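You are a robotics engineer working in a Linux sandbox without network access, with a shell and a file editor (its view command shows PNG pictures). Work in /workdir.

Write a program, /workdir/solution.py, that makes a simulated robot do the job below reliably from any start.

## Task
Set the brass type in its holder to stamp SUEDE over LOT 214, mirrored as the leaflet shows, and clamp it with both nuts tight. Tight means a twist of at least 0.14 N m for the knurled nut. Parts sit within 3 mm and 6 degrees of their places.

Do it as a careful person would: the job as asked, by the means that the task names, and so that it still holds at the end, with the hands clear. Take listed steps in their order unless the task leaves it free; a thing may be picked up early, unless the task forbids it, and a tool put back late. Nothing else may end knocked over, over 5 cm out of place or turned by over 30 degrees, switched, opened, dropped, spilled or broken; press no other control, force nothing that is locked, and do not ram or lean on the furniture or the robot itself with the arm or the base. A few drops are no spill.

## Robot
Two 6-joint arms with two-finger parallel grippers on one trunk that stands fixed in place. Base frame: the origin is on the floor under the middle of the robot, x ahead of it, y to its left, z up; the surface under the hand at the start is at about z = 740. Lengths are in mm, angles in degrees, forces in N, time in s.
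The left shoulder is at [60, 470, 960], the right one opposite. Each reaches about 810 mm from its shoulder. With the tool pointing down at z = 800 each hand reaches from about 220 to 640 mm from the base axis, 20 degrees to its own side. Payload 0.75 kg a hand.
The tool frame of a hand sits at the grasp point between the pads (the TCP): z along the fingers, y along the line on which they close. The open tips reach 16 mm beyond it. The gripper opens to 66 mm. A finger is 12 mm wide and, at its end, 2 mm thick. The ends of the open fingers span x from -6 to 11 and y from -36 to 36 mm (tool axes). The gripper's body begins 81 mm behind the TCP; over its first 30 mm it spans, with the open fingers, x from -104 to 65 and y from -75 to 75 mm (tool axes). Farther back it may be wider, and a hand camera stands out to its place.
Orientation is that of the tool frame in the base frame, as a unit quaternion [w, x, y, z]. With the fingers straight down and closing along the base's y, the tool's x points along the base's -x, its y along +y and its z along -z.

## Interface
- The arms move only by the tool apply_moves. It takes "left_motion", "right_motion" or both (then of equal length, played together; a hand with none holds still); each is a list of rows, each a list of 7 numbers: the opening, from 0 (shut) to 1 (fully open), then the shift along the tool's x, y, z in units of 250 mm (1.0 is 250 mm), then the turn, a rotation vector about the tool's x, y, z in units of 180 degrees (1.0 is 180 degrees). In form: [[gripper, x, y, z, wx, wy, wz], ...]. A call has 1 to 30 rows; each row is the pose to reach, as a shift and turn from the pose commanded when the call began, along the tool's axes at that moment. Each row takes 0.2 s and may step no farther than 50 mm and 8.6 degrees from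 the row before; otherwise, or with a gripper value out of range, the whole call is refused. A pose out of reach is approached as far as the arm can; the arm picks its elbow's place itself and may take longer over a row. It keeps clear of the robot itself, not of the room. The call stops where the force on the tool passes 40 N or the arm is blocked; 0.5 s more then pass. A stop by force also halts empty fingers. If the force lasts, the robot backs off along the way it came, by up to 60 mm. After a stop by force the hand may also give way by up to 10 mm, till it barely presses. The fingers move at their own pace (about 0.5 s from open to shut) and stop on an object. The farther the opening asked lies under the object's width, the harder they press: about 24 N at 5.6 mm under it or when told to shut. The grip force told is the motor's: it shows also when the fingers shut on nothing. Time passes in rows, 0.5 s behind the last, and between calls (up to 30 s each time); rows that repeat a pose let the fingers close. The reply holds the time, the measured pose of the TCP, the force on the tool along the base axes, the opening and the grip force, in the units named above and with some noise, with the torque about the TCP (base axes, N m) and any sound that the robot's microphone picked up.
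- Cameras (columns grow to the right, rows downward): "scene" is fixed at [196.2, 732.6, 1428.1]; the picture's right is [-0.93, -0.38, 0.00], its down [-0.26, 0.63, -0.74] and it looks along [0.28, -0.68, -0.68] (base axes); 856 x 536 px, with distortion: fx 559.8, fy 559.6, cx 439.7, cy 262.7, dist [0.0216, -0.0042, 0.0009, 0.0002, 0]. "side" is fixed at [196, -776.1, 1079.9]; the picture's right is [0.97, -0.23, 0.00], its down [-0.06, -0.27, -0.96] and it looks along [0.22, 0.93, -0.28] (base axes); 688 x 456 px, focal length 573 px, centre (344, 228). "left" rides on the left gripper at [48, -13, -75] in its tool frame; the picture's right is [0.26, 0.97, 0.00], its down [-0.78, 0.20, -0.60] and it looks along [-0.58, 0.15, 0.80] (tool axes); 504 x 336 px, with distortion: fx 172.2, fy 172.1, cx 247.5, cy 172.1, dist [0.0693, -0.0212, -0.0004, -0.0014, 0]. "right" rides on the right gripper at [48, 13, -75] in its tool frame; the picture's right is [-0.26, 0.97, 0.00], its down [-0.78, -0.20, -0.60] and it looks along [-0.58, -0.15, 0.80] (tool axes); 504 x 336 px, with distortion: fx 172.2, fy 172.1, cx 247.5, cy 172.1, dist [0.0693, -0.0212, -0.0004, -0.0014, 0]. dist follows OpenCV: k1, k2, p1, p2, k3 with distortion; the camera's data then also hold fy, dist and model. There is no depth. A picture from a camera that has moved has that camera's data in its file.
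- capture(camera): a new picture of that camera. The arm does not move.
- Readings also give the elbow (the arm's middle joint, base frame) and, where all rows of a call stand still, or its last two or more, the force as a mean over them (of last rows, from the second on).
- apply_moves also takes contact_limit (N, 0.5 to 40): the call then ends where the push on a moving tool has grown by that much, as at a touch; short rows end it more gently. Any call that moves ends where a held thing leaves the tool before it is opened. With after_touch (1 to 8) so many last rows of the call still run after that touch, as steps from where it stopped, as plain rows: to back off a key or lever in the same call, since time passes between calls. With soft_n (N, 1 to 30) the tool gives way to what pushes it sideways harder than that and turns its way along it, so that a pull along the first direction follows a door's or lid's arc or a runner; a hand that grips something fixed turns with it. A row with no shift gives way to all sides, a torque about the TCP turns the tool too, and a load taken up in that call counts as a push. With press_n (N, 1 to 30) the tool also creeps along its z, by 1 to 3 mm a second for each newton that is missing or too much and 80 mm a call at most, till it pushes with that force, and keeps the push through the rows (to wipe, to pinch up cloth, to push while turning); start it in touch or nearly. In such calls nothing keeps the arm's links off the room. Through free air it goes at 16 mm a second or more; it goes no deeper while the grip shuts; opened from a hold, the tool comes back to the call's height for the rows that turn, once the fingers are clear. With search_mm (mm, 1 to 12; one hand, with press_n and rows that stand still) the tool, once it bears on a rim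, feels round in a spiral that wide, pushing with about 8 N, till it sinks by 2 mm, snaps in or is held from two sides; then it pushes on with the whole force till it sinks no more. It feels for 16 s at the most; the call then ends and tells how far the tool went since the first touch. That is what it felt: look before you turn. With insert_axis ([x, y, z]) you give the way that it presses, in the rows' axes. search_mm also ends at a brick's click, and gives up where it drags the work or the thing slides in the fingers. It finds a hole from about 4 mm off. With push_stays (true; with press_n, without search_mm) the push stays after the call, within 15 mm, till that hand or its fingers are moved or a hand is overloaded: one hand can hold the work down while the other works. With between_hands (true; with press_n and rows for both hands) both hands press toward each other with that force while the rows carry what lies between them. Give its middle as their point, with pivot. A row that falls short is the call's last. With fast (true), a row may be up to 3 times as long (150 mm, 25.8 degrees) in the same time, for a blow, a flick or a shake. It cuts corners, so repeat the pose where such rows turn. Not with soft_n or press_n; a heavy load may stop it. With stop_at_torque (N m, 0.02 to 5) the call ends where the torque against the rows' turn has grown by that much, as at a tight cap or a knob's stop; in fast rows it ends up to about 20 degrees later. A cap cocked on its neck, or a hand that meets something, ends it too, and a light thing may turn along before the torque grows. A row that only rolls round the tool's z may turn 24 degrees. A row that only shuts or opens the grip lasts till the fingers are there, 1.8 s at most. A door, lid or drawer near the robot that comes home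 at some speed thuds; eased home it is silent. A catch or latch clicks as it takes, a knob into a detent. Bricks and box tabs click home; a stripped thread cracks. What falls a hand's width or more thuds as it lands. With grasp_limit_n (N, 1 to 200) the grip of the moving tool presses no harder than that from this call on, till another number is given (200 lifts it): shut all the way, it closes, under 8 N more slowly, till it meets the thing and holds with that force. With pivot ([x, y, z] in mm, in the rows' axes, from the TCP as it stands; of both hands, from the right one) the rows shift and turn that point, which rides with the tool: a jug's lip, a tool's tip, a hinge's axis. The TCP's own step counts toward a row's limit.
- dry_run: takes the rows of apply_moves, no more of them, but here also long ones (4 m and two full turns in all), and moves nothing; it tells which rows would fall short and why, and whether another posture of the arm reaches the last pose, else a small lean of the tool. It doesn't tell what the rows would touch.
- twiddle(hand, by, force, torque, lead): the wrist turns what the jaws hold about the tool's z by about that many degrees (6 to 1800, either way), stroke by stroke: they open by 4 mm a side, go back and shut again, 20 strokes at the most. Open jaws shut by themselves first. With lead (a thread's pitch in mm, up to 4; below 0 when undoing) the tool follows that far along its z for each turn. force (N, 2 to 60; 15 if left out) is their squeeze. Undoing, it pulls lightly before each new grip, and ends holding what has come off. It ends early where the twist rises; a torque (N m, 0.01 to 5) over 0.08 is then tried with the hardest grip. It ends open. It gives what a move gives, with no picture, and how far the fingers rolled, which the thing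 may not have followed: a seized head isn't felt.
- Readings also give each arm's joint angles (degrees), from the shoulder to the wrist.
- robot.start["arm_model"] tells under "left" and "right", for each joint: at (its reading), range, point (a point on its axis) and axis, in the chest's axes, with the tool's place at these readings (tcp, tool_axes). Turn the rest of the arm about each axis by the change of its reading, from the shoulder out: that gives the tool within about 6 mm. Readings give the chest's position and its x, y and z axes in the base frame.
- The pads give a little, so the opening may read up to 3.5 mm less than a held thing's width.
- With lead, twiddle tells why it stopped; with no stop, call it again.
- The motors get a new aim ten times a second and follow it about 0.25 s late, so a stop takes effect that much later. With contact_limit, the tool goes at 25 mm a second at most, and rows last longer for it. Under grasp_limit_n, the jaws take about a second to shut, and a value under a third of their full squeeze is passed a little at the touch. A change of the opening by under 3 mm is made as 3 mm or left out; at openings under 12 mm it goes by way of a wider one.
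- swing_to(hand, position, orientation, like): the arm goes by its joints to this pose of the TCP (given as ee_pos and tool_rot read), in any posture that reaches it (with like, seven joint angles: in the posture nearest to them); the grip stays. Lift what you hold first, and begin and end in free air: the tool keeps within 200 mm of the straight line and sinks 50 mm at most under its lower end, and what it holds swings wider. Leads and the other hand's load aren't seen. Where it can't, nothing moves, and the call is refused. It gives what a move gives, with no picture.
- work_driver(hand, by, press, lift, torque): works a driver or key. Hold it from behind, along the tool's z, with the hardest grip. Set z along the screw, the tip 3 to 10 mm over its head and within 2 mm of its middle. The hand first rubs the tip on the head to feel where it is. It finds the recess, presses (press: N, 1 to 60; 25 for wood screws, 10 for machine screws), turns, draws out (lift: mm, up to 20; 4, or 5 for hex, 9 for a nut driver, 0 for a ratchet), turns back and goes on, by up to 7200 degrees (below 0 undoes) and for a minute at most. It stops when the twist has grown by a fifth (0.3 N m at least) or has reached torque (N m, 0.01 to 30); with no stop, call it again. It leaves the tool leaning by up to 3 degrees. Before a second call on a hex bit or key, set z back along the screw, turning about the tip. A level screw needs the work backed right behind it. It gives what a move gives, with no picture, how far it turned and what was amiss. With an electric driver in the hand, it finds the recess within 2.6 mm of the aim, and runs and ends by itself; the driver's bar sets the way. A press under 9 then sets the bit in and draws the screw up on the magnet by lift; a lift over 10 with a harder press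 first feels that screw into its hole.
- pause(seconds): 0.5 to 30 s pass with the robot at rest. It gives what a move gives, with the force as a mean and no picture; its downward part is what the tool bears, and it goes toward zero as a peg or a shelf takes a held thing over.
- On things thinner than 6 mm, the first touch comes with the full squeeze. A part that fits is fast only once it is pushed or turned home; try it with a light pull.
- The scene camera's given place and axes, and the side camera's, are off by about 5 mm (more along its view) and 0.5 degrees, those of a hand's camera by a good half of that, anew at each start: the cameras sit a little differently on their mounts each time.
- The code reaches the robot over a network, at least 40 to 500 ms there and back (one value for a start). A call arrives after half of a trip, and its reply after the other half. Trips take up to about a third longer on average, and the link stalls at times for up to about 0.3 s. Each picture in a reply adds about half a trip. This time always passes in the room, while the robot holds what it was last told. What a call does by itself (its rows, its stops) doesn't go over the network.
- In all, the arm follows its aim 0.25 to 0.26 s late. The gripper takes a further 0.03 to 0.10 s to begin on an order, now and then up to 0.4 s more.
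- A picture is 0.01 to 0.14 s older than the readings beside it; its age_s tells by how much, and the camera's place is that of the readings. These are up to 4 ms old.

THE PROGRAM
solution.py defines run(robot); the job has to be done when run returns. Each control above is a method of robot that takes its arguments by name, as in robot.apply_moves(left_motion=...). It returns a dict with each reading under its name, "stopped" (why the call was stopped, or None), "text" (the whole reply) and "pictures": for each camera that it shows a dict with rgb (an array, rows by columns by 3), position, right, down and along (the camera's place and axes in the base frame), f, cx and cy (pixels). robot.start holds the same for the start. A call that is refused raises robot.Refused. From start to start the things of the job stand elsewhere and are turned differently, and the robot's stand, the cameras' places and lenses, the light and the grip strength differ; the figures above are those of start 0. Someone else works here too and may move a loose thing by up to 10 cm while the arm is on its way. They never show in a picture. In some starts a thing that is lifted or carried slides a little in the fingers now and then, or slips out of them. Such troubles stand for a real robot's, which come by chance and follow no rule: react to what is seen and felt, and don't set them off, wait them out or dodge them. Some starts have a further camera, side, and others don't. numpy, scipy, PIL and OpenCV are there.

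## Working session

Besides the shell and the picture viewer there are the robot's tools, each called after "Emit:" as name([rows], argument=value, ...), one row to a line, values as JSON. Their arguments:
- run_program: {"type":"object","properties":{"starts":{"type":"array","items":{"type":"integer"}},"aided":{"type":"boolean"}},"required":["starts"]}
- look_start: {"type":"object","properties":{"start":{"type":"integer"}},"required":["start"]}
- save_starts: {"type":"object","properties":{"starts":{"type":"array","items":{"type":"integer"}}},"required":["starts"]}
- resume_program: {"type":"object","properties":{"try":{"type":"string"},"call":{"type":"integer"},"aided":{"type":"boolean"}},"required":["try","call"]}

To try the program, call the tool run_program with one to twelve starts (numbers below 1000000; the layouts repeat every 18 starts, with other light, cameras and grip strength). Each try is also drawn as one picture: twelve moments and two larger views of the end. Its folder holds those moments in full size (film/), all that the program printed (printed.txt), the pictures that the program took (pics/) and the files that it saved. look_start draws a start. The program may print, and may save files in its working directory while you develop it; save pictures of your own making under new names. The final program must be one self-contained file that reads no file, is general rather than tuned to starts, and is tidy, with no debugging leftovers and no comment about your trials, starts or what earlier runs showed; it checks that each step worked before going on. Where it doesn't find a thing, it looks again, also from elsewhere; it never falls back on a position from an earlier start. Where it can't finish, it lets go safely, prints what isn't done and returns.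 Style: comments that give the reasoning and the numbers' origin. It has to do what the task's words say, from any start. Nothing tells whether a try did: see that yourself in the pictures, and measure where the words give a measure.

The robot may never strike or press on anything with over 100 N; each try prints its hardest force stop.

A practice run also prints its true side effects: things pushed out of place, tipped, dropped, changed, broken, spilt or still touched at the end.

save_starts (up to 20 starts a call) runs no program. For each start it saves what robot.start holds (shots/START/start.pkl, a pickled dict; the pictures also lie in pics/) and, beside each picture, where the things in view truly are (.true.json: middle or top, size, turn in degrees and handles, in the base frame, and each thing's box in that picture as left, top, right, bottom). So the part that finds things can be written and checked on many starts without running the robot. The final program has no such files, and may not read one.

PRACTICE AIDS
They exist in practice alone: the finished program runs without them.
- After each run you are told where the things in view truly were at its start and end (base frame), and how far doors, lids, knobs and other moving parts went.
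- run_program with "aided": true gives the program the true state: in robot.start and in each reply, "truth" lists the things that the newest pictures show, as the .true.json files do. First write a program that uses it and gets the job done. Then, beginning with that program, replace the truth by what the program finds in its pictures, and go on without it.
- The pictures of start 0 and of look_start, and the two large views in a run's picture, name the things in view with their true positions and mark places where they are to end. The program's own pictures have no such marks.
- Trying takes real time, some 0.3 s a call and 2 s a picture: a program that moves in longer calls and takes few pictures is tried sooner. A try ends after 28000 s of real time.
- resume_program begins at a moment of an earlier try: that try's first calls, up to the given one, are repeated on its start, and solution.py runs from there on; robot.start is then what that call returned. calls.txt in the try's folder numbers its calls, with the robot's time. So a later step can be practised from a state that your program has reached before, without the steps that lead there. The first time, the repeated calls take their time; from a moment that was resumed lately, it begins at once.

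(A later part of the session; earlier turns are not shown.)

```bash
cd /workdir && cat src/80_job.py
```

```text
# ---------------------------------------------------------------- the job

# The leaflet's two lines, with the red stripe toward the setter: each is set from right to left.
LINES = {ROW_Y: ("S", "U", "E", "D", "E"), -ROW_Y: ("L", "O", "T", "spacer", "2", "1", "4")}
SYMMETRIC = ("O", "1", "spacer", "bar")         # the same after a half turn
GLYPH_TOP = 13 + FACE - POCKET_DEPTH            # heights over the holder's top
NUT_HOME, NUT_ON_TIP = BAR_HEIGHT + NUT_HEIGHT / 2, 16.3
PITCH = 1.0
# Over the 0.14 N m asked by the reading's friction and twice its scatter, and under the 0.3 at
# which a nut rolls out of the pads. Past its seat a nut takes 0.015 N m more for each degree.
TIGHT = 0.23
# Places to try in turn (mm) where a hole does not find its stud at once.
FEELING = [0 * Z] + [about(Z, 135 * k) @ X * (0.6 + 0.08 * k) for k in range(8)]


class Job(Handler):

    def __init__(self, robot):
        super().__init__(robot)
        self.placed = {}        # the thing last put at each place of the holder

    def at_place(self, place):
        thing = self.placed.get(place)
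        return thing if thing in self.fitted else None

    def fit(self, place, thing):
        self.placed[place] = thing
        self.fitted.append(thing)
        return thing

    def local(self, T):
        return inv(self.holder.T) @ T

    def find(self, name):
        """A loose thing by its name. Type that lies with its face hidden is stood up and read."""
        kind, searched = "type" if name in SORTS else name, False
        while not (things := [thing for thing in self.loose if thing.name == name]):
            unread = [thing for thing in self.loose if thing.name == kind]
            if unread:
                likeliest = min(unread, key=lambda thing: abs(np.ptp(thing.shape.corners[:, 0]) - WIDTH[name]))
                self.put_down(self.fetch(likeliest, []))
            elif searched:
                raise Trouble(f"no {name} was found")
            else:
                searched = True
                self.search_everywhere(kind)
        return things[0]

    # ---- a load over its seat, which is a pose in the holder's axes

    def tool_for(self, seat, shift):
        return self.holder.T @ shifted(seat, shift) @ inv(self.held.T)

    def offset(self, seat):
        return (self.local(self.active.tool @ self.held.T) - seat)[:3, 3]

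    def bring(self, thing, goals, aside=0, lean_cost=1.0):
        """Carries a thing to above one of the goals, or to that far aside; returns that goal."""
        if thing.name in SYMMETRIC:
            goals = [goal @ pose(R=about(Z, half)) for goal in goals for half in (0, 180)]
        goal = self.local(self.fetch(thing, [self.holder.T @ goal for goal in goals], lean_cost).target)
        arm = self.active
        self.travel(arm, self.hover(arm, self.tool_for(goal, aside), arm.gap))
        view = arm.look()
        self.check_load(view)
        self.check_holder([view])
        return goal

    def look_over(self, seat, shift):
        """A last look at load and holder from nearly the final posture, where the arm's errors
        are the same."""
        arm = self.active
        goal = self.tool_for(seat, shift)
        arm.approach(goal, Z * max((arm.tool - goal)[2, 3] - 4, 7), learning=0.5)
        view = arm.look()
        self.check_load(view)
        self.check_holder([view])

    # ---- the type

    @staticmethod
    def seat_of(y, index):
        """The rows are 1.4 mm shorter than their pockets; each piece is pushed to the right."""
        *before, name = LINES[y][:index + 1]
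        x = POCKET_END - sum(WIDTH[other] for other in before) - WIDTH[name] / 2
        return pose([x, y, -POCKET_DEPTH - SHAPES[name].corners[:, 2].min()])

    def clear_holder(self, y, index):
        """Takes off what has fallen onto the holder, and what stands in the row after a gap."""
        for thing in filter(None, (self.at_place((y, later)) for later in range(index, len(LINES[y])))):
            self.fitted.remove(thing)
            self.loose.append(thing)
        while strays := [thing for thing in self.loose
                         if thing.name != "bar" and self.holder.beside(thing.at[:2]) < 0]:
            self.put_down(self.fetch(min(strays, key=lambda thing: self.local(thing.T)[0, 3]), []))

    def set_piece(self, y, index):
        """A piece comes down 6 mm clear of its neighbour and is then slid up to it. The last one
        has no such room: it closes up the row while over the rim, and slides down the neighbour."""
        self.clear_holder(y, index)
        name, seat, outward = LINES[y][index], self.seat_of(y, index), np.sign(y) * Y
        last = index == len(LINES[y]) - 1
        short = index and (self.local(self.at_place((y, index - 1)).T) - self.seat_of(y, index - 1))[0, 3]
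        clear = (min(short, 0) - 6) * X
        goal = self.bring(self.find(name), [shifted(seat, 4.5 * Z if last else clear + X)], clear if last else -X)
        seat, arm = pose(seat[:3, 3], goal[:3, :3]), self.active
        along = self.holder.T[:3, 0] * last
        down = along / 3 - Z

        for tries, across in enumerate(2 * (0.1, 0.7, -0.5, 0.1, 1.3, -1.1)):
            if tries % 3 == 0:
                self.look_over(seat, clear + (POCKET_DEPTH + 4) * Z)
            shift = across * outward + ((0.7 + 0.3 * tries) * X if last else clear)
            over = self.tool_for(seat, shift + (POCKET_DEPTH + 2) * Z)
            arm.settle(over, -6 * down, 0.6 if last else 0.8, 1.2, against=along)
            start = self.offset(seat)  # DEV
            arm.nudge(shifted(over, 8 * down))
            say('  over', start, 'down', self.offset(seat), 'trim', arm.trim)  # DEV
            if self.offset(seat)[2] < POCKET_DEPTH - 2.5:
                break
        else:
            raise Trouble(f"the {name} does not go into its pocket")
        # Onto the floor, up to its neighbour, and out to the wall to leave the bar the most room.
        for depth in (1.5, 3.5):
            arm.nudge(self.tool_for(seat, 1.5 * X + 2 * outward - depth * Z))
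            say('  slid', self.offset(seat))  # DEV
            if self.offset(seat)[2] < 1.5:
                break
        if self.offset(seat)[2] > POCKET_DEPTH - 2.5:
            raise Trouble(f"the {name} does not stay in its pocket")
        short = min(self.offset(seat)[0], 0)
        self.fit((y, index), self.let_go()).T = self.holder.T @ shifted(seat, short * X)
        for earlier in range(index):
            thing = self.at_place((y, earlier))
            thing.T = pose(apply(self.holder.T, self.seat_of(y, earlier)[:3, 3]), thing.T[:3, :3])
        self.check_pieces([arm.look()], [(y, index)])

    def check_pieces(self, views, places):
        """Raises Lost for a piece that also further pictures do not show well seated."""
        self.check_holder(views)
        for place in places:
            thing, shown = self.at_place(place), views
            while not self.well_seated(shown, thing, self.seat_of(*place)):
                if len(shown) > len(views) + 2:
                    raise Lost(thing)
                shown = self.look_round(thing.at, 110, 1, shown)

    def well_seated(self, views, thing, seat):
        views = [self.screened(view, thing) for view in views]
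        T, score = refine(views, thing.shape, thing.T, (2, 1, 1, 2, 2, 3))
        there = score > 0.15 if thing.name == "spacer" else glyph_match(views, thing.name, T) > 0.75
        miss = self.local(T) @ inv(seat)
        say('  seated', thing.name, (self.local(T) - seat)[:3, 3], round(tilt(miss), 1), round(wrap(yaw(miss), 180), 1), round(score, 2), thing.name != 'spacer' and round(glyph_match(views, thing.name, T), 2), len(views))  # DEV
        # Until its row is closed up, a piece may stand some way short of its seat.
        if there and (abs((self.local(T) - seat)[:3, 3] + 3 * X) < [5.5, 1.8, 1.8]).all() and max(
                tilt(miss), abs(wrap(yaw(miss), 180))) < 5:
            thing.T = T
            return True
        return False

    def set_next_piece(self):
        """True when none is lacking and pictures from three sides show them all well seated."""
        places = [(y, index) for y, names in LINES.items() for index in range(len(names))]
        for place in places:
            if not self.at_place(place):
                say('PIECE', LINES[place[0]][place[1]]); checkpoint(self, f'piece{places.index(place)}')  # DEV
                self.set_piece(*place)
                return False
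        self.check_pieces(self.look_round(self.holder.at, 120, 3), places)
        return True

    def set_type(self):
        if not any(self.insist(self.set_next_piece) for _ in range(40)):
            raise Trouble("the type does not stay in its place")

    # ---- the bar

    def measure_bar(self, bar, guesses):
        """Fits the bar to a close picture of each end, starting from the best of the guesses."""
        views = [self.look_at(apply(bar.T, x * X), 110) for x in (STUD_X, -STUD_X)]
        screened = [self.screened(view, bar) for view in views]
        T, score = max((refine(screened, bar.shape, guess, (3, 3, 1, 2, 1, 3)) for guess in guesses),
                       key=lambda fit: fit[1])
        say('  bar', apply(self.local(T), [[82, 0, 0], [-82, 0, 0]]).ravel(), round(score, 2), truth_miss(self, 'bar', T))  # DEV
        if score < 0.3:
            raise Lost(bar)
        bar.T = T
        if bar in self.fitted:
            self.check_holder(views)
            bar.T = T

    def drop_bar(self):
        """The fingers have to stay above the glyphs, so the bar falls the last bit onto its studs."""
        bar = self.find("bar")
        self.measure_bar(bar, [bar.T])
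        seat = self.bring(bar, [pose([0, 0, 32])])
        arm = self.active
        points = np.vstack([finger_points(arm.gap + RELEASE, [0]).reshape(-1, 3), self.load_points()])
        lowest = apply(self.local(self.tool_for(seat, 0)), points)[:, 2].min()
        height = (GLYPH_TOP + 1.2 - lowest) * Z
        self.look_over(seat, height + 2 * Z)
        arm.settle(self.tool_for(seat, height), 6 * Z, 0.4, 0.7, hold=12)       # hold: let it creep first
        say('  drop from', self.offset(seat) + [0, 0, 32])  # DEV
        self.fit("bar", self.let_go())

    def guide_bar(self, bar, holes):
        """Takes the bar by its higher end, beyond the type, and feels it onto its studs."""
        high = np.argmax(holes[:, 2])
        lower = shifted(bar.T, -min(holes[high, 2] - BAR_HEIGHT, 8) * Z)
        move = Planner(self, bar, bar_pinches((68, -68)[high], 15), [lower]).first_move()
        if not move:
            raise Lost(bar, "cannot be taken by its end")
        arm, T = move.arm, self.grasp(bar, move)
        if T is None:
            return
        start = self.local(arm.tool)
        holes = apply(start @ T, [STUD_X * X, -STUD_X * X])
        span = holes[0] - holes[1]
        straight = pose(R=about(Z, -deg(np.arctan(span[1] / span[0])))) @ pose(-holes.mean(0) * [1, 1, 0])
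        fall = holes[high, 2] - BAR_HEIGHT / 2
        for shift in FEELING:
            over = self.holder.T @ shifted(straight @ start, shift + Z)
            arm.approach(over, 4 * Z)
            arm.nudge(shifted(over, -min(fall, 12) * Z))
            say('  guided', (self.local(arm.tool) - straight @ start)[:3, 3], fall)  # DEV
            if (start - self.local(arm.tool))[2, 3] > min(fall, 12) - 4:
                break
        self.let_go()

    def set_bar(self):
        if not self.at_place("bar"):
            self.drop_bar()
        bar = self.at_place("bar")
        for _ in range(5):
            # Each end lies on the holder, on its stud's tip or on the type.
            heights = np.array([0, STUD_HEIGHT, GLYPH_TOP + 1]) + BAR_HEIGHT / 2
            self.measure_bar(bar, [self.holder.T @ pose([0, 0, (a + b) / 2], turn(Y * (b - a) / 2 / STUD_X))
                                   for a, b in itertools.product(heights, repeat=2)])
            holes = apply(self.local(bar.T), [STUD_X * X, -STUD_X * X])
            if holes[:, 2].max() < BAR_HEIGHT / 2 + 1.8:
                return
            self.guide_bar(bar, holes)
        raise Trouble("the bar does not go down over its studs")

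    # ---- the nuts

    def start_nut(self, x):
        """Sets a nut on the stud's tip, into whose chamfer it sinks by 2.5 mm, and turns it on."""
        seat = self.bring(self.find("nut"), [pose([x, 0, NUT_ON_TIP], about(Z, degrees) @ about(X, flip))
                                             for degrees in range(0, 360, 20) for flip in (0, 180)],
                          lean_cost=30)
        arm, landings = self.active, []
        for tries, shift in enumerate(FEELING):
            if tries % 3 == 0:
                self.look_over(seat, 6 * Z)
            arm.settle(self.tool_for(seat, shift + 4 * Z), 6 * Z, 0.4, 0.9)
            over = self.offset(seat)  # DEV
            arm.nudge(self.tool_for(seat, shift - 2 * Z))
            say('  over', over, 'down', self.offset(seat))  # DEV
            landings.append(self.offset(seat)[2])
            if landings[-1] < max(1.1, max(landings) - 2):
                break
        else:
            raise Trouble("the nut does not find its stud")
        self.held = None
        nut = self.fit(x, Thing("nut", self.holder.T @ pose([x, 0, NUT_ON_TIP])))
        rolls = self.free_rolls(arm, arm.joints_for(arm.tool), nut)
        if rolls[0] - 10 < deg(arm.q[5]) < rolls[1]:
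            arm.spin(rolls[1] - deg(arm.q[5]), stop_at_torque=0.2)
        arm.grip(NUT + RELEASE + 1)

    def free_rolls(self, arm, q, nut):
        """The widest range of the wrist's roll in which the hand is clear and its pads stay
        within 7 degrees of upright."""
        rolls = np.arange(-160, 161, 4)
        poses = np.array([arm.tool_at(np.r_[q[:5], rad(roll)]) for roll in rolls])
        free = ((arm.slack(poses) > -3) & (abs(poses[:, 2, 1]) < np.sin(rad(7)))
                & (self.room(poses, NUT + RELEASE + 1, [nut, self.at_place("bar")]) > 1))
        runs, _ = ndimage.label(free)
        widest = rolls[runs == np.argmax(np.bincount(runs, free))]
        return (widest[0], widest[-1]) if free.any() else (0, 0)

    def stroke_for(self, nut, arms):
        """The arm, the tool's pose at the start of a stroke and the stroke's length in degrees.
        The tool's axis goes through the nut, and leans as little as leaves the elbow well bent."""
        tips = finger_points(NUT, [0]).reshape(-1, 3)
        for lean, arm in sorted(itertools.product(range(33), arms),
                                key=lambda option: option[0] + 2.5 * (option[1] is not self.active)):
            outward = unit((nut.at - arm.shoulder) * [1, 1, 0])
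            T = pose(nut.at, about(np.cross(outward, Z), lean) @ from_above(np.cross(Z, outward)))
            q = arm.joints_for(T @ pose((2 - TIP) * Z))
            if q[2] > rad(47) and (q[:5] > LOWEST[:5]).all() and (q[:5] < HIGHEST[:5]).all():
                first, last = self.free_rolls(arm, q, nut)
                if last - first > 15:
                    # The fingertips go down to the nut's underside, but stay 2 mm above the bar.
                    poses = [arm.tool_at(np.r_[q[:5], rad(roll)]) for roll in np.linspace(first, last, 9)]
                    lowest = min(apply(self.local(T), tips)[:, 2].min() for T in poses)
                    deeper = min(lowest - BAR_HEIGHT - 2, NUT_HEIGHT / 2 - 3)
                    return arm, poses[0] @ pose(deeper * Z), last - first
        raise Trouble("the nut cannot be reached")

    def measure_nut(self, view, nut):
        """Its height over the holder, to about 0.5 mm."""
        self.check_holder([view])
        T, score = refine([view], nut.shape, nut.T, (0.3, 0.3, 2, 1, 1, 0.01))
        say('  nut', self.local(T)[:3, 3], round(score, 2), truth_miss(self, 'nut', T))  # DEV
        if score < 0.2 or not looks_like([view], nut):
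            raise Lost(nut)
        return self.local(T)[2, 3]

    def tighten(self, arm, stroke):
        """Turns in small steps until the twist says tight (True) or the stroke is used up.

        Leaning pads also rub up and down the nut, which reads as up to 0.01 N m for each degree
        of lean; so they have to show a higher twist, over more steps.
        """
        lean = 180 - tilt(arm.tool)
        count = min(3 + int(lean / 3), 10)
        twists = [0] * count
        while stroke > 0:
            step = 2 if twists[-1] > 0.1 else 7
            arm.spin(step)
            stroke -= step
            twists.append(arm.twist)
            if np.mean(twists[-count:]) > TIGHT + 0.002 * lean:
                say('  twists', np.array(twists[-12:]), arm.gap)  # DEV
                return True
        say('  twists', round(np.mean(twists[count:]), 2), round(max(twists), 2), arm.gap)  # DEV
        return False

    def turn_nut(self, x):
        """One stroke; returns its length in degrees, or 0 once the nut is tight."""
        if not self.at_place(x):
            self.start_nut(x)
        nut = self.at_place(x)
        arm, start, stroke = self.stroke_for(nut, self.arms)
        if arm is self.active and norm((arm.tool - start)[:3, 3]) < 9 and arm.tool[:3, 2] @ start[:3, 2] > 0.998:
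            arm.nudge(arm.tool @ pose(-5 * Z), 3)
            arm.spin(deg(arm.joints_for(start) - arm.q)[5])
        else:
            self.let_go()
            self.travel(arm, self.hover(arm, start @ pose(-20 * Z)), NUT + RELEASE + 1)
            self.check_holder([arm.look()])
            arm.approach(self.stroke_for(nut, [arm])[1] @ pose(-4 * Z), -16 * start[:3, 2], learning=0.5)
        height = self.measure_nut(arm.look(), nut)
        nut.T = self.holder.T @ pose([x, 0, max(height, NUT_HOME)])
        _, start, stroke = self.stroke_for(nut, [arm])
        arm.settle(start, -5 * start[:3, 2], 0.8, 1.0, hold=6)
        arm.grip(0)
        say('  stroke', arm.name, 'lean', round(180 - tilt(arm.tool)), stroke, 'gap', arm.gap, apply(self.local(arm.tool), TIP * Z) - x * X)  # DEV
        if not NUT - 4.5 < arm.gap < NUT + 1:
            raise Trouble("the fingers missed the nut")
        # Quickly while it is surely off the bar, then feeling for the twist.
        quick = np.clip((height - NUT_HOME - 0.9) / PITCH * 360, 0, stroke)
        if quick > 0:
            arm.spin(quick, stop_at_torque=0.2)
        tight = quick < stroke and self.tighten(arm, stroke - quick)
        arm.grip(NUT + RELEASE + 1)
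        nut.T = self.holder.T @ pose([x, 0, max(height - stroke / 360 * PITCH, NUT_HOME)])
        if not tight:
            return stroke
        if self.measure_nut(arm.look(), nut) > NUT_HOME + 1.5:
            raise Trouble("a nut binds before it meets the bar")
        self.let_go()
        return 0

    def set_nut(self, x):
        left = 2 * 360 * (NUT_ON_TIP - NUT_HOME) / PITCH        # twice the turns that it takes
        while stroke := self.insist(self.turn_nut, x):
            left -= stroke
            if left < 0:
                raise Trouble("a nut does not get tight")


def run(robot):
    job = Job(robot)
    steps = [("finding the parts", lambda: job.insist(job.survey)),
             ("setting the type", job.set_type),
             ("laying on the bar", lambda: job.insist(job.set_bar)),
             ("tightening the first nut", lambda: job.set_nut(STUD_X)),
             ("tightening the second nut", lambda: job.set_nut(-STUD_X))]
    try:
        while steps:
            say('STEP', steps[0][0]); job.layout and checkpoint(job, steps[0][0])  # DEV
            steps[0][1]()
            steps.pop(0)
    except Trouble as trouble:
        print(f"Not done: {', '.join(name for name, _ in steps)} ({trouble}).")
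    job.astray.clear()
    try:
        job.insist(job.stand_back)
    except Trouble as trouble:
        print(f"The hand could not be taken clear ({trouble}).")
```

```bash
cd /workdir && cat src/40_shapes.py src/45_fit.py src/dev.py m62.py
```

```text
# ---------------------------------------------------------------- shapes

def outline_marks(outline, z, spacing):
    """Points along a closed outline at height z, each with the outline's direction there."""
    corners = np.c_[outline, np.full(len(outline), z)]
    return np.vstack([line_marks(a, b, spacing) for a, b in zip(corners, np.roll(corners, -1, 0))])


def line_marks(a, b, spacing):
    a, b = np.asarray(a, float), np.asarray(b, float)
    count = max(round(norm(b - a) / spacing), 1)
    return np.c_[a + np.outer((np.arange(count) + 0.5) / count, b - a), [unit(b - a)] * count]


def rectangle(x0, x1, y0, y1):
    return np.array([[x0, y0], [x1, y0], [x1, y1], [x0, y1]], float)


def circle(diameter, x=0.0, y=0.0, corners=20):
    a = np.arange(corners) * 2 * np.pi / corners
    return np.c_[x + np.cos(a) * diameter / 2, y + np.sin(a) * diameter / 2]


class Prism:
    """A convex outline (anticlockwise) drawn up from z0 to z1."""

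    def __init__(self, outline, z0, z1):
        self.outline, self.z0, self.z1 = outline, z0, z1
        self.corners = np.vstack([np.c_[outline, np.full(len(outline), z)] for z in (z0, z1)])
        sides = unit(np.roll(outline, -1, 0) - outline)[:, ::-1] * [1, -1]
        self.normals = np.vstack([np.c_[sides, np.zeros(len(sides))], Z, -Z])
        self.offsets = (self.corners @ self.normals.T).max(0)

    def edges(self, spacing):
        uprights = self.outline if len(self.outline) == 4 else []
        return np.vstack([outline_marks(self.outline, z, spacing) for z in (self.z0, self.z1)]
                         + [line_marks([*c, self.z0], [*c, self.z1], spacing) for c in uprights])

    def distance(self, points):
        """Beyond the nearest face; negative inside."""
        return (points @ self.normals.T - self.offsets).max(-1)

    def hides(self, points, eye):
        """Whether the lines of sight from the eye to the points pass through the solid."""
        room, rate = self.offsets - 0.15 - points @ self.normals.T, (eye - points) @ self.normals.T
        reach = room / np.where(abs(rate) < 1e-9, 1e-9, rate)
        return np.where(rate < 0, reach, 0).max(1) < np.where(rate >= 0, reach, 1).min(1)


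class Shape:
    """Convex parts, and marks (point and direction) on the edges that a picture shows."""

    def __init__(self, parts, marks):
        self.parts, self.marks = parts, np.vstack(marks)
        self.corners = np.vstack([part.corners for part in parts])

    def distance(self, points):
        return np.min([part.distance(points) for part in self.parts], axis=0)

    def hides(self, points, eye):
        return np.any([part.hides(points, eye) for part in self.parts], axis=0)


def box(x0, x1, y0, y1, z0, z1):
    return Prism(rectangle(x0, x1, y0, y1), z0, z1)


# Each sort's width (mm) and its mirrored glyph, traced from close pictures: outlines in tenths
# of a mm about the middle of the face, holes after a "/". B and 7 are spares, known only so
# that they are not taken for something else.
SORTS = {
    "S": (20, "-13,67 -41,56 -42,26 -19,36 -4,40 12,37 16,30 8,21 -21,6 -39,-8 -47,-25 -48,-37 "
              "-40,-52 -25,-62 0,-68 18,-67 46,-54 46,-22 21,-38 7,-42 -9,-40 -15,-32 -7,-20 "
              "24,-4 40,9 47,23 48,35 41,49 28,59 11,66"),
    "U": (22, "-70,67 -70,-17 -68,-32 -55,-50 -28,-64 0,-67 28,-64 55,-50 68,-32 70,-17 70,67 "
              "38,67 37,-21 28,-34 0,-40 -28,-34 -37,-21 -38,67"),
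    "E": (19, "49,67 -49,67 -49,40 15,40 15,13 -47,13 -47,-12 15,-12 15,-41 -50,-41 -50,-67 49,-67"),
    "D": (22, "75,67 3,67 -22,62 -48,50 -64,36 -75,11 -75,-11 -62,-38 -43,-54 -17,-64 10,-67 75,-67"
              "/41,40 -4,39 -26,31 -41,12 -41,-12 -26,-30 -2,-39 41,-41"),
    "L": (15, "51,67 17,67 17,-41 -52,-41 -52,-67 51,-67"),
    "O": (18, "0,67 -30,62 -54,48 -70,26 -76,0 -70,-26 -54,-48 -30,-62 0,-67 30,-62 54,-48 70,-26 "
              "76,0 70,26 54,48 30,62/0,41 -23,35 -40,20 -46,0 -40,-20 -23,-35 0,-41 23,-35 40,-20 "
              "46,0 40,20 23,35"),
    "T": (16, "-67,67 -67,41 -17,41 -17,-67 17,-67 17,41 67,41 67,67"),
    "2": (15, "50,54 24,66 1,67 -15,63 -34,50 -43,30 -41,11 -31,-10 -6,-41 -53,-41 -53,-67 55,-67 "
              "55,-58 8,-10 -5,7 -8,18 -5,32 8,38 24,36 50,19"),
    "1": (12, "-18,67 -18,-67 18,-67 18,67"),
    "4": (17, "-41,67 -41,0 -57,-2 -57,-27 -41,-28 -41,-67 -6,-67 -6,-28 58,-27 58,-11 -23,67"
              "/-7,14 7,-1 -7,-1"),
    "B": (21, "57,67 -5,67 -22,64 -40,51 -46,35 -38,8 -54,-7 -59,-26 -52,-48 -36,-60 -12,-67 57,-67"
              "/24,-12 -12,-12 -24,-26 -15,-39 24,-41/24,40 -3,40 -12,28 -2,15 24,14"),
    "7": (15, "-54,67 -54,59 17,-67 47,-56 -8,41 54,41 54,67"),
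}
GLYPHS = {name: [np.array([p.split(",") for p in loop.split()], float) / 10
                 for loop in outlines.split("/")] for name, (_, outlines) in SORTS.items()}
WIDTH = {"spacer": 9, **{name: width for name, (width, _) in SORTS.items()}}

# All further sizes were measured in pictures located on the grid.
BODY, FOOT, FOOT_HEIGHT, FACE = 16.0, 22.0, 7.8, 12.7       # FACE: glyph over a type's middle
NUT, NUT_HEIGHT = 22.0, 9.0
BAR_WIDTH, BAR_HEIGHT, STUD_X, STUD_HEIGHT = 20.6, 5.0, 82.0, 14.0
HOLDER_TOP, POCKET_END, POCKET_DEPTH, ROW_Y = MAT_Z + 23.7, 51.7, 8.0, 19.3
BOARD_TOP, BAR_ON_REST = MAT_Z + 10, MAT_Z + 18.3


def piece_shape(width, bottom, top, glyph=()):
    """A body on a wider foot, x along the row. Bevels make it look 0.2 mm smaller all round."""
    x, body, foot, step = width / 2 - 0.2, BODY / 2 - 0.2, FOOT / 2 - 0.2, bottom + FOOT_HEIGHT
    parts = [box(-x, x, -foot, foot, bottom, step), box(-x, x, -body, body, step, top)]
    marks = np.vstack([part.edges(1.8) for part in parts])
    marks = marks[(abs(marks[:, 2] - step) > 0.01) | (abs(marks[:, 1]) > body - 0.01)]
    return Shape(parts, [marks] + [outline_marks(loop, FACE, 0.9) for loop in glyph])


def nut_shape():
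    disc = Prism(circle(NUT - 0.4), -NUT_HEIGHT / 2, NUT_HEIGHT / 2)
    return Shape([disc], [disc.edges(1.8)] + [outline_marks(circle(6.2), z, 1) for z in (disc.z0, disc.z1)])


def bar_shape():
    bar = box(-95, 95, -BAR_WIDTH / 2, BAR_WIDTH / 2, -BAR_HEIGHT / 2, BAR_HEIGHT / 2)
    return Shape([bar], [bar.edges(4)] + [outline_marks(circle(7, x), bar.z1, 1) for x in (-STUD_X, STUD_X)])


def rest_shape():
    """The bar's wooden rest, about the bar's middle: a base and two cross-pieces."""
    parts = [box(-104, 104, -20, 20, -18.3, -14)] + [box(x - 6, x + 6, -20, 20, -18.3, -2.5) for x in (-55, 55)]
    return Shape(parts, [parts[0].edges(50)])


def holder_shape():
    """Origin on top, between the studs; the red stripe lies toward -y."""
    block = box(-98, 98, -45.7, 39.5, MAT_Z - HOLDER_TOP, 0)
    studs = [Prism(circle(5.6, x, corners=12), 0, STUD_HEIGHT) for x in (-STUD_X, STUD_X)]
    marks = [outline_marks(block.outline, 0, 4), outline_marks(rectangle(-40, 40, -42.7, -35.7), 0.3, 1.5)]
    marks += [outline_marks(rectangle(-POCKET_END, POCKET_END, y - 11.75, y + 11.75), 0, 4)
              for y in (-ROW_Y, ROW_Y)]
    return Shape([block] + studs, marks + [outline_marks(stud.outline, stud.z1, 2) for stud in studs])


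SHAPES = {name: piece_shape(WIDTH[name], -13, 10.6, GLYPHS[name]) for name in SORTS}
SHAPES.update(spacer=piece_shape(9, -10, 9.8), nut=nut_shape(), bar=bar_shape(), rest=rest_shape(),
              holder=holder_shape())
BLANKS = {width: piece_shape(width, -13, 10.6) for width in (12, 15, 17, 19, 22)}


class Thing:
    """A shape at a pose. A type whose glyph has not been read yet is named "type"."""

    def __init__(self, name, T, shape=None, score=1.0):
        self.name, self.T, self.shape, self.score = name, T, shape or SHAPES[name], score
        self.kind = "type" if name in SORTS else name

    @property
    def at(self):
        return self.T[:3, 3]

    @property
    def corners(self):
        return apply(self.T, self.shape.corners)

    @property
    def solids(self):
        return [apply(self.T, part.corners) for part in self.shape.parts]

    def moved(self, by):
        return Thing(self.name, by @ self.T, self.shape, self.score)

    def distance(self, points):
        return self.shape.distance(apply(inv(self.T), points))

    def hides(self, points, eye):
        return self.shape.hides(apply(inv(self.T), points), apply(inv(self.T), eye))

    def beside(self, xy):
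        """How far points lie outside its outline from above; negative inside."""
        outline = Prism(cv2.convexHull(np.float32(self.corners[:, :2]))[:, 0].astype(float), 0, 1)
        return (xy @ outline.normals[:-2, :2].T - outline.offsets[:-2]).max(-1)


# ---------------------------------------------------------------- fitting shapes to pictures

def edge_offsets(view, shape, T, reach):
    """For each visible mark: how far the strongest nearby edge lies from it (px), how clear
    that edge is (0 to 1), the mark's place, and its pixel shift per mm of movement."""
    marks = shape.marks[~shape.hides(shape.marks[:, :3], apply(inv(T), view.eye))]
    points = apply(T, marks[:, :3])
    uv = view.pixels(points)
    keep = view.sees(uv)
    points, uv, marks = points[keep], uv[keep], marks[keep]
    if len(points) < 4:
        return np.zeros(0), np.zeros(0), np.zeros((0, 3)), np.zeros((0, 3))
    shifts = (view.pixels(points[:, None] + 0.1 * np.eye(3)) - uv[:, None]) / 0.1
    along = unit(np.einsum("ni,nij->nj", marks[:, 3:] @ T[:3, :3].T, shifts))
    normal = along[:, ::-1] * [1, -1]
    steps = np.arange(-reach - 1.5, reach + 1.6, 0.5)
    line = uv[:, None] + steps[:, None] * normal[:, None]
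    colour = sum(sample(view.tone, line + k * along[:, None]) for k in (-1, 0, 1)) / 3
    contrast = norm(colour[:, 4:] - colour[:, :-4], axis=-1) * view.sees(line[:, 2:-2])
    steps, middle = steps[3:-3], contrast[:, 1:-1]
    peaks = middle * (middle >= contrast[:, :-2]) * (middle >= contrast[:, 2:])
    best = np.argmax(peaks * np.exp(-(steps / reach) ** 2), axis=1)
    rows = np.arange(len(best))
    before, top, after = (contrast[rows, best + k] for k in range(3))
    offset = steps[best] + 0.25 * (before - after) / np.minimum(before - 2 * top + after, -1e-6)
    clarity = peaks[rows, best] ** 2 / (peaks[rows, best] ** 2 + 2.0 ** 2)
    return offset.clip(-reach, reach), clarity, points, np.einsum("nij,nj->ni", shifts, normal)


# How far a pose may be off: mm along three axes, then degrees about them.
FLAT, LOOSE = (4, 4, 0.1, 0.1, 0.1, 12), (4, 4, 3, 12, 12, 12)


def refine(views, shape, T, freedom, reaches=(6, 5, 4, 3, 2, 2), axes=None):
    """Moves a shape onto the edges in the views; returns its pose and how well they match.

    `freedom` counts in the shape's own axes unless others are given.
    """
    start, R = T, T[:3, :3] if axes is None else axes
    spread = np.maximum(np.r_[freedom[:3], rad(freedom[3:])], 1e-5)
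    for reach in reaches:
        offset, clarity, points, gain = map(np.concatenate, zip(
            *(edge_offsets(view, shape, T, reach) for view in views)))
        if len(offset) < 10:
            return start, 0.0
        J = np.c_[gain @ R, np.cross(points - T[:3, 3], gain) @ R]
        moved = np.r_[(T - start)[:3, 3] @ R, turn_of(T[:3, :3] @ start[:3, :3].T) @ R]
        step = np.zeros(6)
        for _ in range(3):
            w = clarity / (1 + ((offset - J @ step) / (0.4 * reach)) ** 2) ** 2
            step = np.linalg.solve((J.T * w) @ J + np.diag(spread ** -2),
                                   J.T @ (w * offset) - moved / spread ** 2)
        T = pose(T[:3, 3] + R @ step[:3], turn(R @ step[3:]) @ T[:3, :3])
    return T, np.mean(clarity * np.exp(-(offset - J @ step) ** 2 / 1.5))

# ---- development only
import pickle, time, traceback, builtins
np.set_printoptions(precision=2,suppress=True,linewidth=170)
class Spy:
    def __init__(s,r): s.r=r; s.start=r.start; s.Refused=r.Refused; s.log=[('start',{},r.start)]; s.truth=r.start.get('truth'); s.now=0
    def __getattr__(s,name):
        def call(**kw):
            rep=getattr(s.r,name)(**kw); slim=dict(rep,pictures={c:{k:v for k,v in p.items() if k!='rgb'} for c,p in rep.get('pictures',{}).items()})
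            s.log.append((name,kw,slim)); s.now=rep.get('time_s',s.now); return rep
        return call
VIEWS=[]; DUMP={}; SPY=[]
def say(*a):
    with open('say.txt','a') as f: builtins.print(f'[{len(SPY[0].log)-1} {SPY[0].now:.0f}s]',*a,file=f)
_look=Arm.look
def look(self,*a,**k):
    v=_look(self,*a,**k); v.meta=dict(call=len(self.robot.log)-1,T=v.T,arm=self.name,gains=self.gains,gap=self.gap,cam=self.camera,q=v.q,located=v.located); VIEWS.append(v.meta); return v
Arm.look=look
_place=Arm.place
def place(self,v):
    _place(self,v)
    if hasattr(v,'meta'): v.meta.update(T=v.T,cam=self.camera)
Arm.place=place
FOLLOW=DUMP['follow']=[]
_follow=Arm.follow
def follow(self,path,opening=None,ease=True,learning=.35,**o):
    q0,free=self.q,learning>0; _follow(self,path,opening,ease,learning,**o)
    FOLLOW.append(dict(call=len(self.robot.log)-1,arm=self.name,q0=q0,path=path,q=self.q,bias=self.bias.copy(),ease=ease,free=free,cmd=self.command,shoulder=self.shoulder))
Arm.follow=follow
def state_of(b):
    th=lambda t:t and dict(name=t.name,T=t.T,score=t.score,parts=[(p.outline,p.z0,p.z1) for p in t.shape.parts])
    L=b.layout
    return dict(fits=[a.fit.copy() for a in b.arms],sight=[list(a.sightings) for a in b.arms],bias=[a.bias.copy() for a in b.arms],
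        layout=L and dict(low=L.low,high=L.high,middle=L.middle,front=L.front,fixtures=[th(t) for t in L.fixtures]),
        holder=th(b.holder),rest=th(b.rest),loose=[th(t) for t in b.loose],fitted=[th(t) for t in b.fitted])
def checkpoint(b,key,**more):
    th=lambda t:t and dict(name=t.name,T=t.T,score=t.score,parts=[(p.outline,p.z0,p.z1) for p in t.shape.parts])
    s=state_of(b); s.update(call=len(b.robot.log)-1,held=th(b.held),active=b.active and b.active.name,more=more,origin=b.origin,placed={k:b.fitted.index(t) for k,t in b.placed.items() if t in b.fitted},
        arms=[{k:copy.deepcopy(v) for k,v in a.__dict__.items() if k not in('robot','reply')} for a in b.arms],
        plain={k:copy.deepcopy(v) for k,v in b.__dict__.items() if k not in('placed','astray','robot','arms','layout','holder','rest','loose','fitted','active','held','random') and isinstance(v,(int,float,dict,set,list,tuple))})
    DUMP.setdefault(key,s)
def thing_of(t):
    if t is None: return None
    if t['name'] in SHAPES: return Thing(t['name'],t['T'],score=t['score'])
    parts=[Prism(*p) for p in t['parts']]
    return Thing(t['name'],t['T'],Shape(parts,[p.edges(1.8) if t['name']=='type' else p.edges(200) for p in parts]),t['score'])
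def restore(spy,s):
    b=Job.__new__(Job); b.robot=spy; b.arms=[]; b.random=np.random.default_rng(0); b.__dict__.update(s.get('plain',{}))
    for a in s['arms']:
        arm=Arm.__new__(Arm); arm.__dict__.update(a); arm.robot=spy; b.arms.append(arm)
        if arm.name+'_ee_pos' in spy.start: arm.take(spy.start)
    L=b.layout=Layout.__new__(Layout); L.__dict__.update(s['layout']); L.fixtures=[thing_of(t) for t in L.fixtures]
    L.leaflet=L.fixtures[0]; L.boards=[t for t in L.fixtures if t.name=='board']
    b.holder,b.rest,b.held=(thing_of(s[k]) for k in ('holder','rest','held'))
    b.loose=[thing_of(t) for t in s['loose']]; b.fitted=[thing_of(t) for t in s['fitted']]
    b.astray=[]; b.placed={k:b.fitted[i] for k,i in s.get('placed',{}).items()}; b.origin=s.get('origin')
    b.active={a.name:a for a in b.arms}.get(s['active']); return b
def dump(spy):
    import resource
    say('END cpu',round(time.process_time()),'MB',resource.getrusage(0).ru_maxrss//1024)
    pickle.dump(dict(log=spy.log,views=VIEWS,dump=DUMP),open('log.pkl','wb'))
def truth_miss(b,name,T):
    """estimate minus the nearest true thing, in the frame tied to the holder"""
    rep=b.robot.log[-1][2]
    if not rep.get('truth'): return ''
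    th=rep['truth']; th=th['things'] if isinstance(th,dict) else th
    h=[t for t in th if 'holder' in t['name']]
    if h and 'off' not in DUMP and b.holder: DUMP['off']=(apply(b.holder.T,[0,-3.1,0])-h[0]['centre'])*[1,1,0]
    if 'off' not in DUMP or not th: return ''
    t=min(th,key=lambda t:norm(T[:3,3]-DUMP['off']-t['centre']))
    return f"true{T[:3,3]-DUMP['off']-t['centre']} yaw {wrap(yaw(T)-t['yaw'],180):.0f} tilt {tilt(T):.0f}/{t['tilt']}"
real_run=run
def main(spy): real_run(spy)
def run(robot):
    spy=Spy(robot); SPY.append(spy)
    try: main(spy)
    except Exception as e:
        say(traceback.format_exc()); builtins.print('EXC',repr(e)[:100])
    finally: dump(spy)
exec(open('/workdir/lib.py').read())
d,V=load('045_start6',860,872); s=d['dump']['tightening the second nut']; t=[thing_of(t) for t in s['loose'] if t['name']=='nut'][0]
print(t.T); ims=[]
for v in V:
    print(v.call,v.eye-t.at)
    T,sc=refine([v],t.shape,t.T,(3,3,.3,2,2,6),axes=np.eye(3)); print((T-t.T)[:3,3],sc)
    fits=[refine([v],t.shape,shifted(t.T,[x,y,0]),(3,3,.3,2,2,6),axes=np.eye(3)) for x in (0,-7,7) for y in (0,-7,7)]
    for f in fits: print('  ',(f[0]-t.T)[:2,3],round(f[1],2),{k:round(x,2) for k,x in colours([v],Thing('nut',f[0])).items() if k in('steel','mat','wood')})
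    B=max(fits,key=lambda f:f[1])[0]
    ims+=[overlay(v,t.shape,t.T,30,260),overlay(v,t.shape,B,30,260,c=t.at)]
cv2.imwrite('o.png',np.hstack(ims))
```

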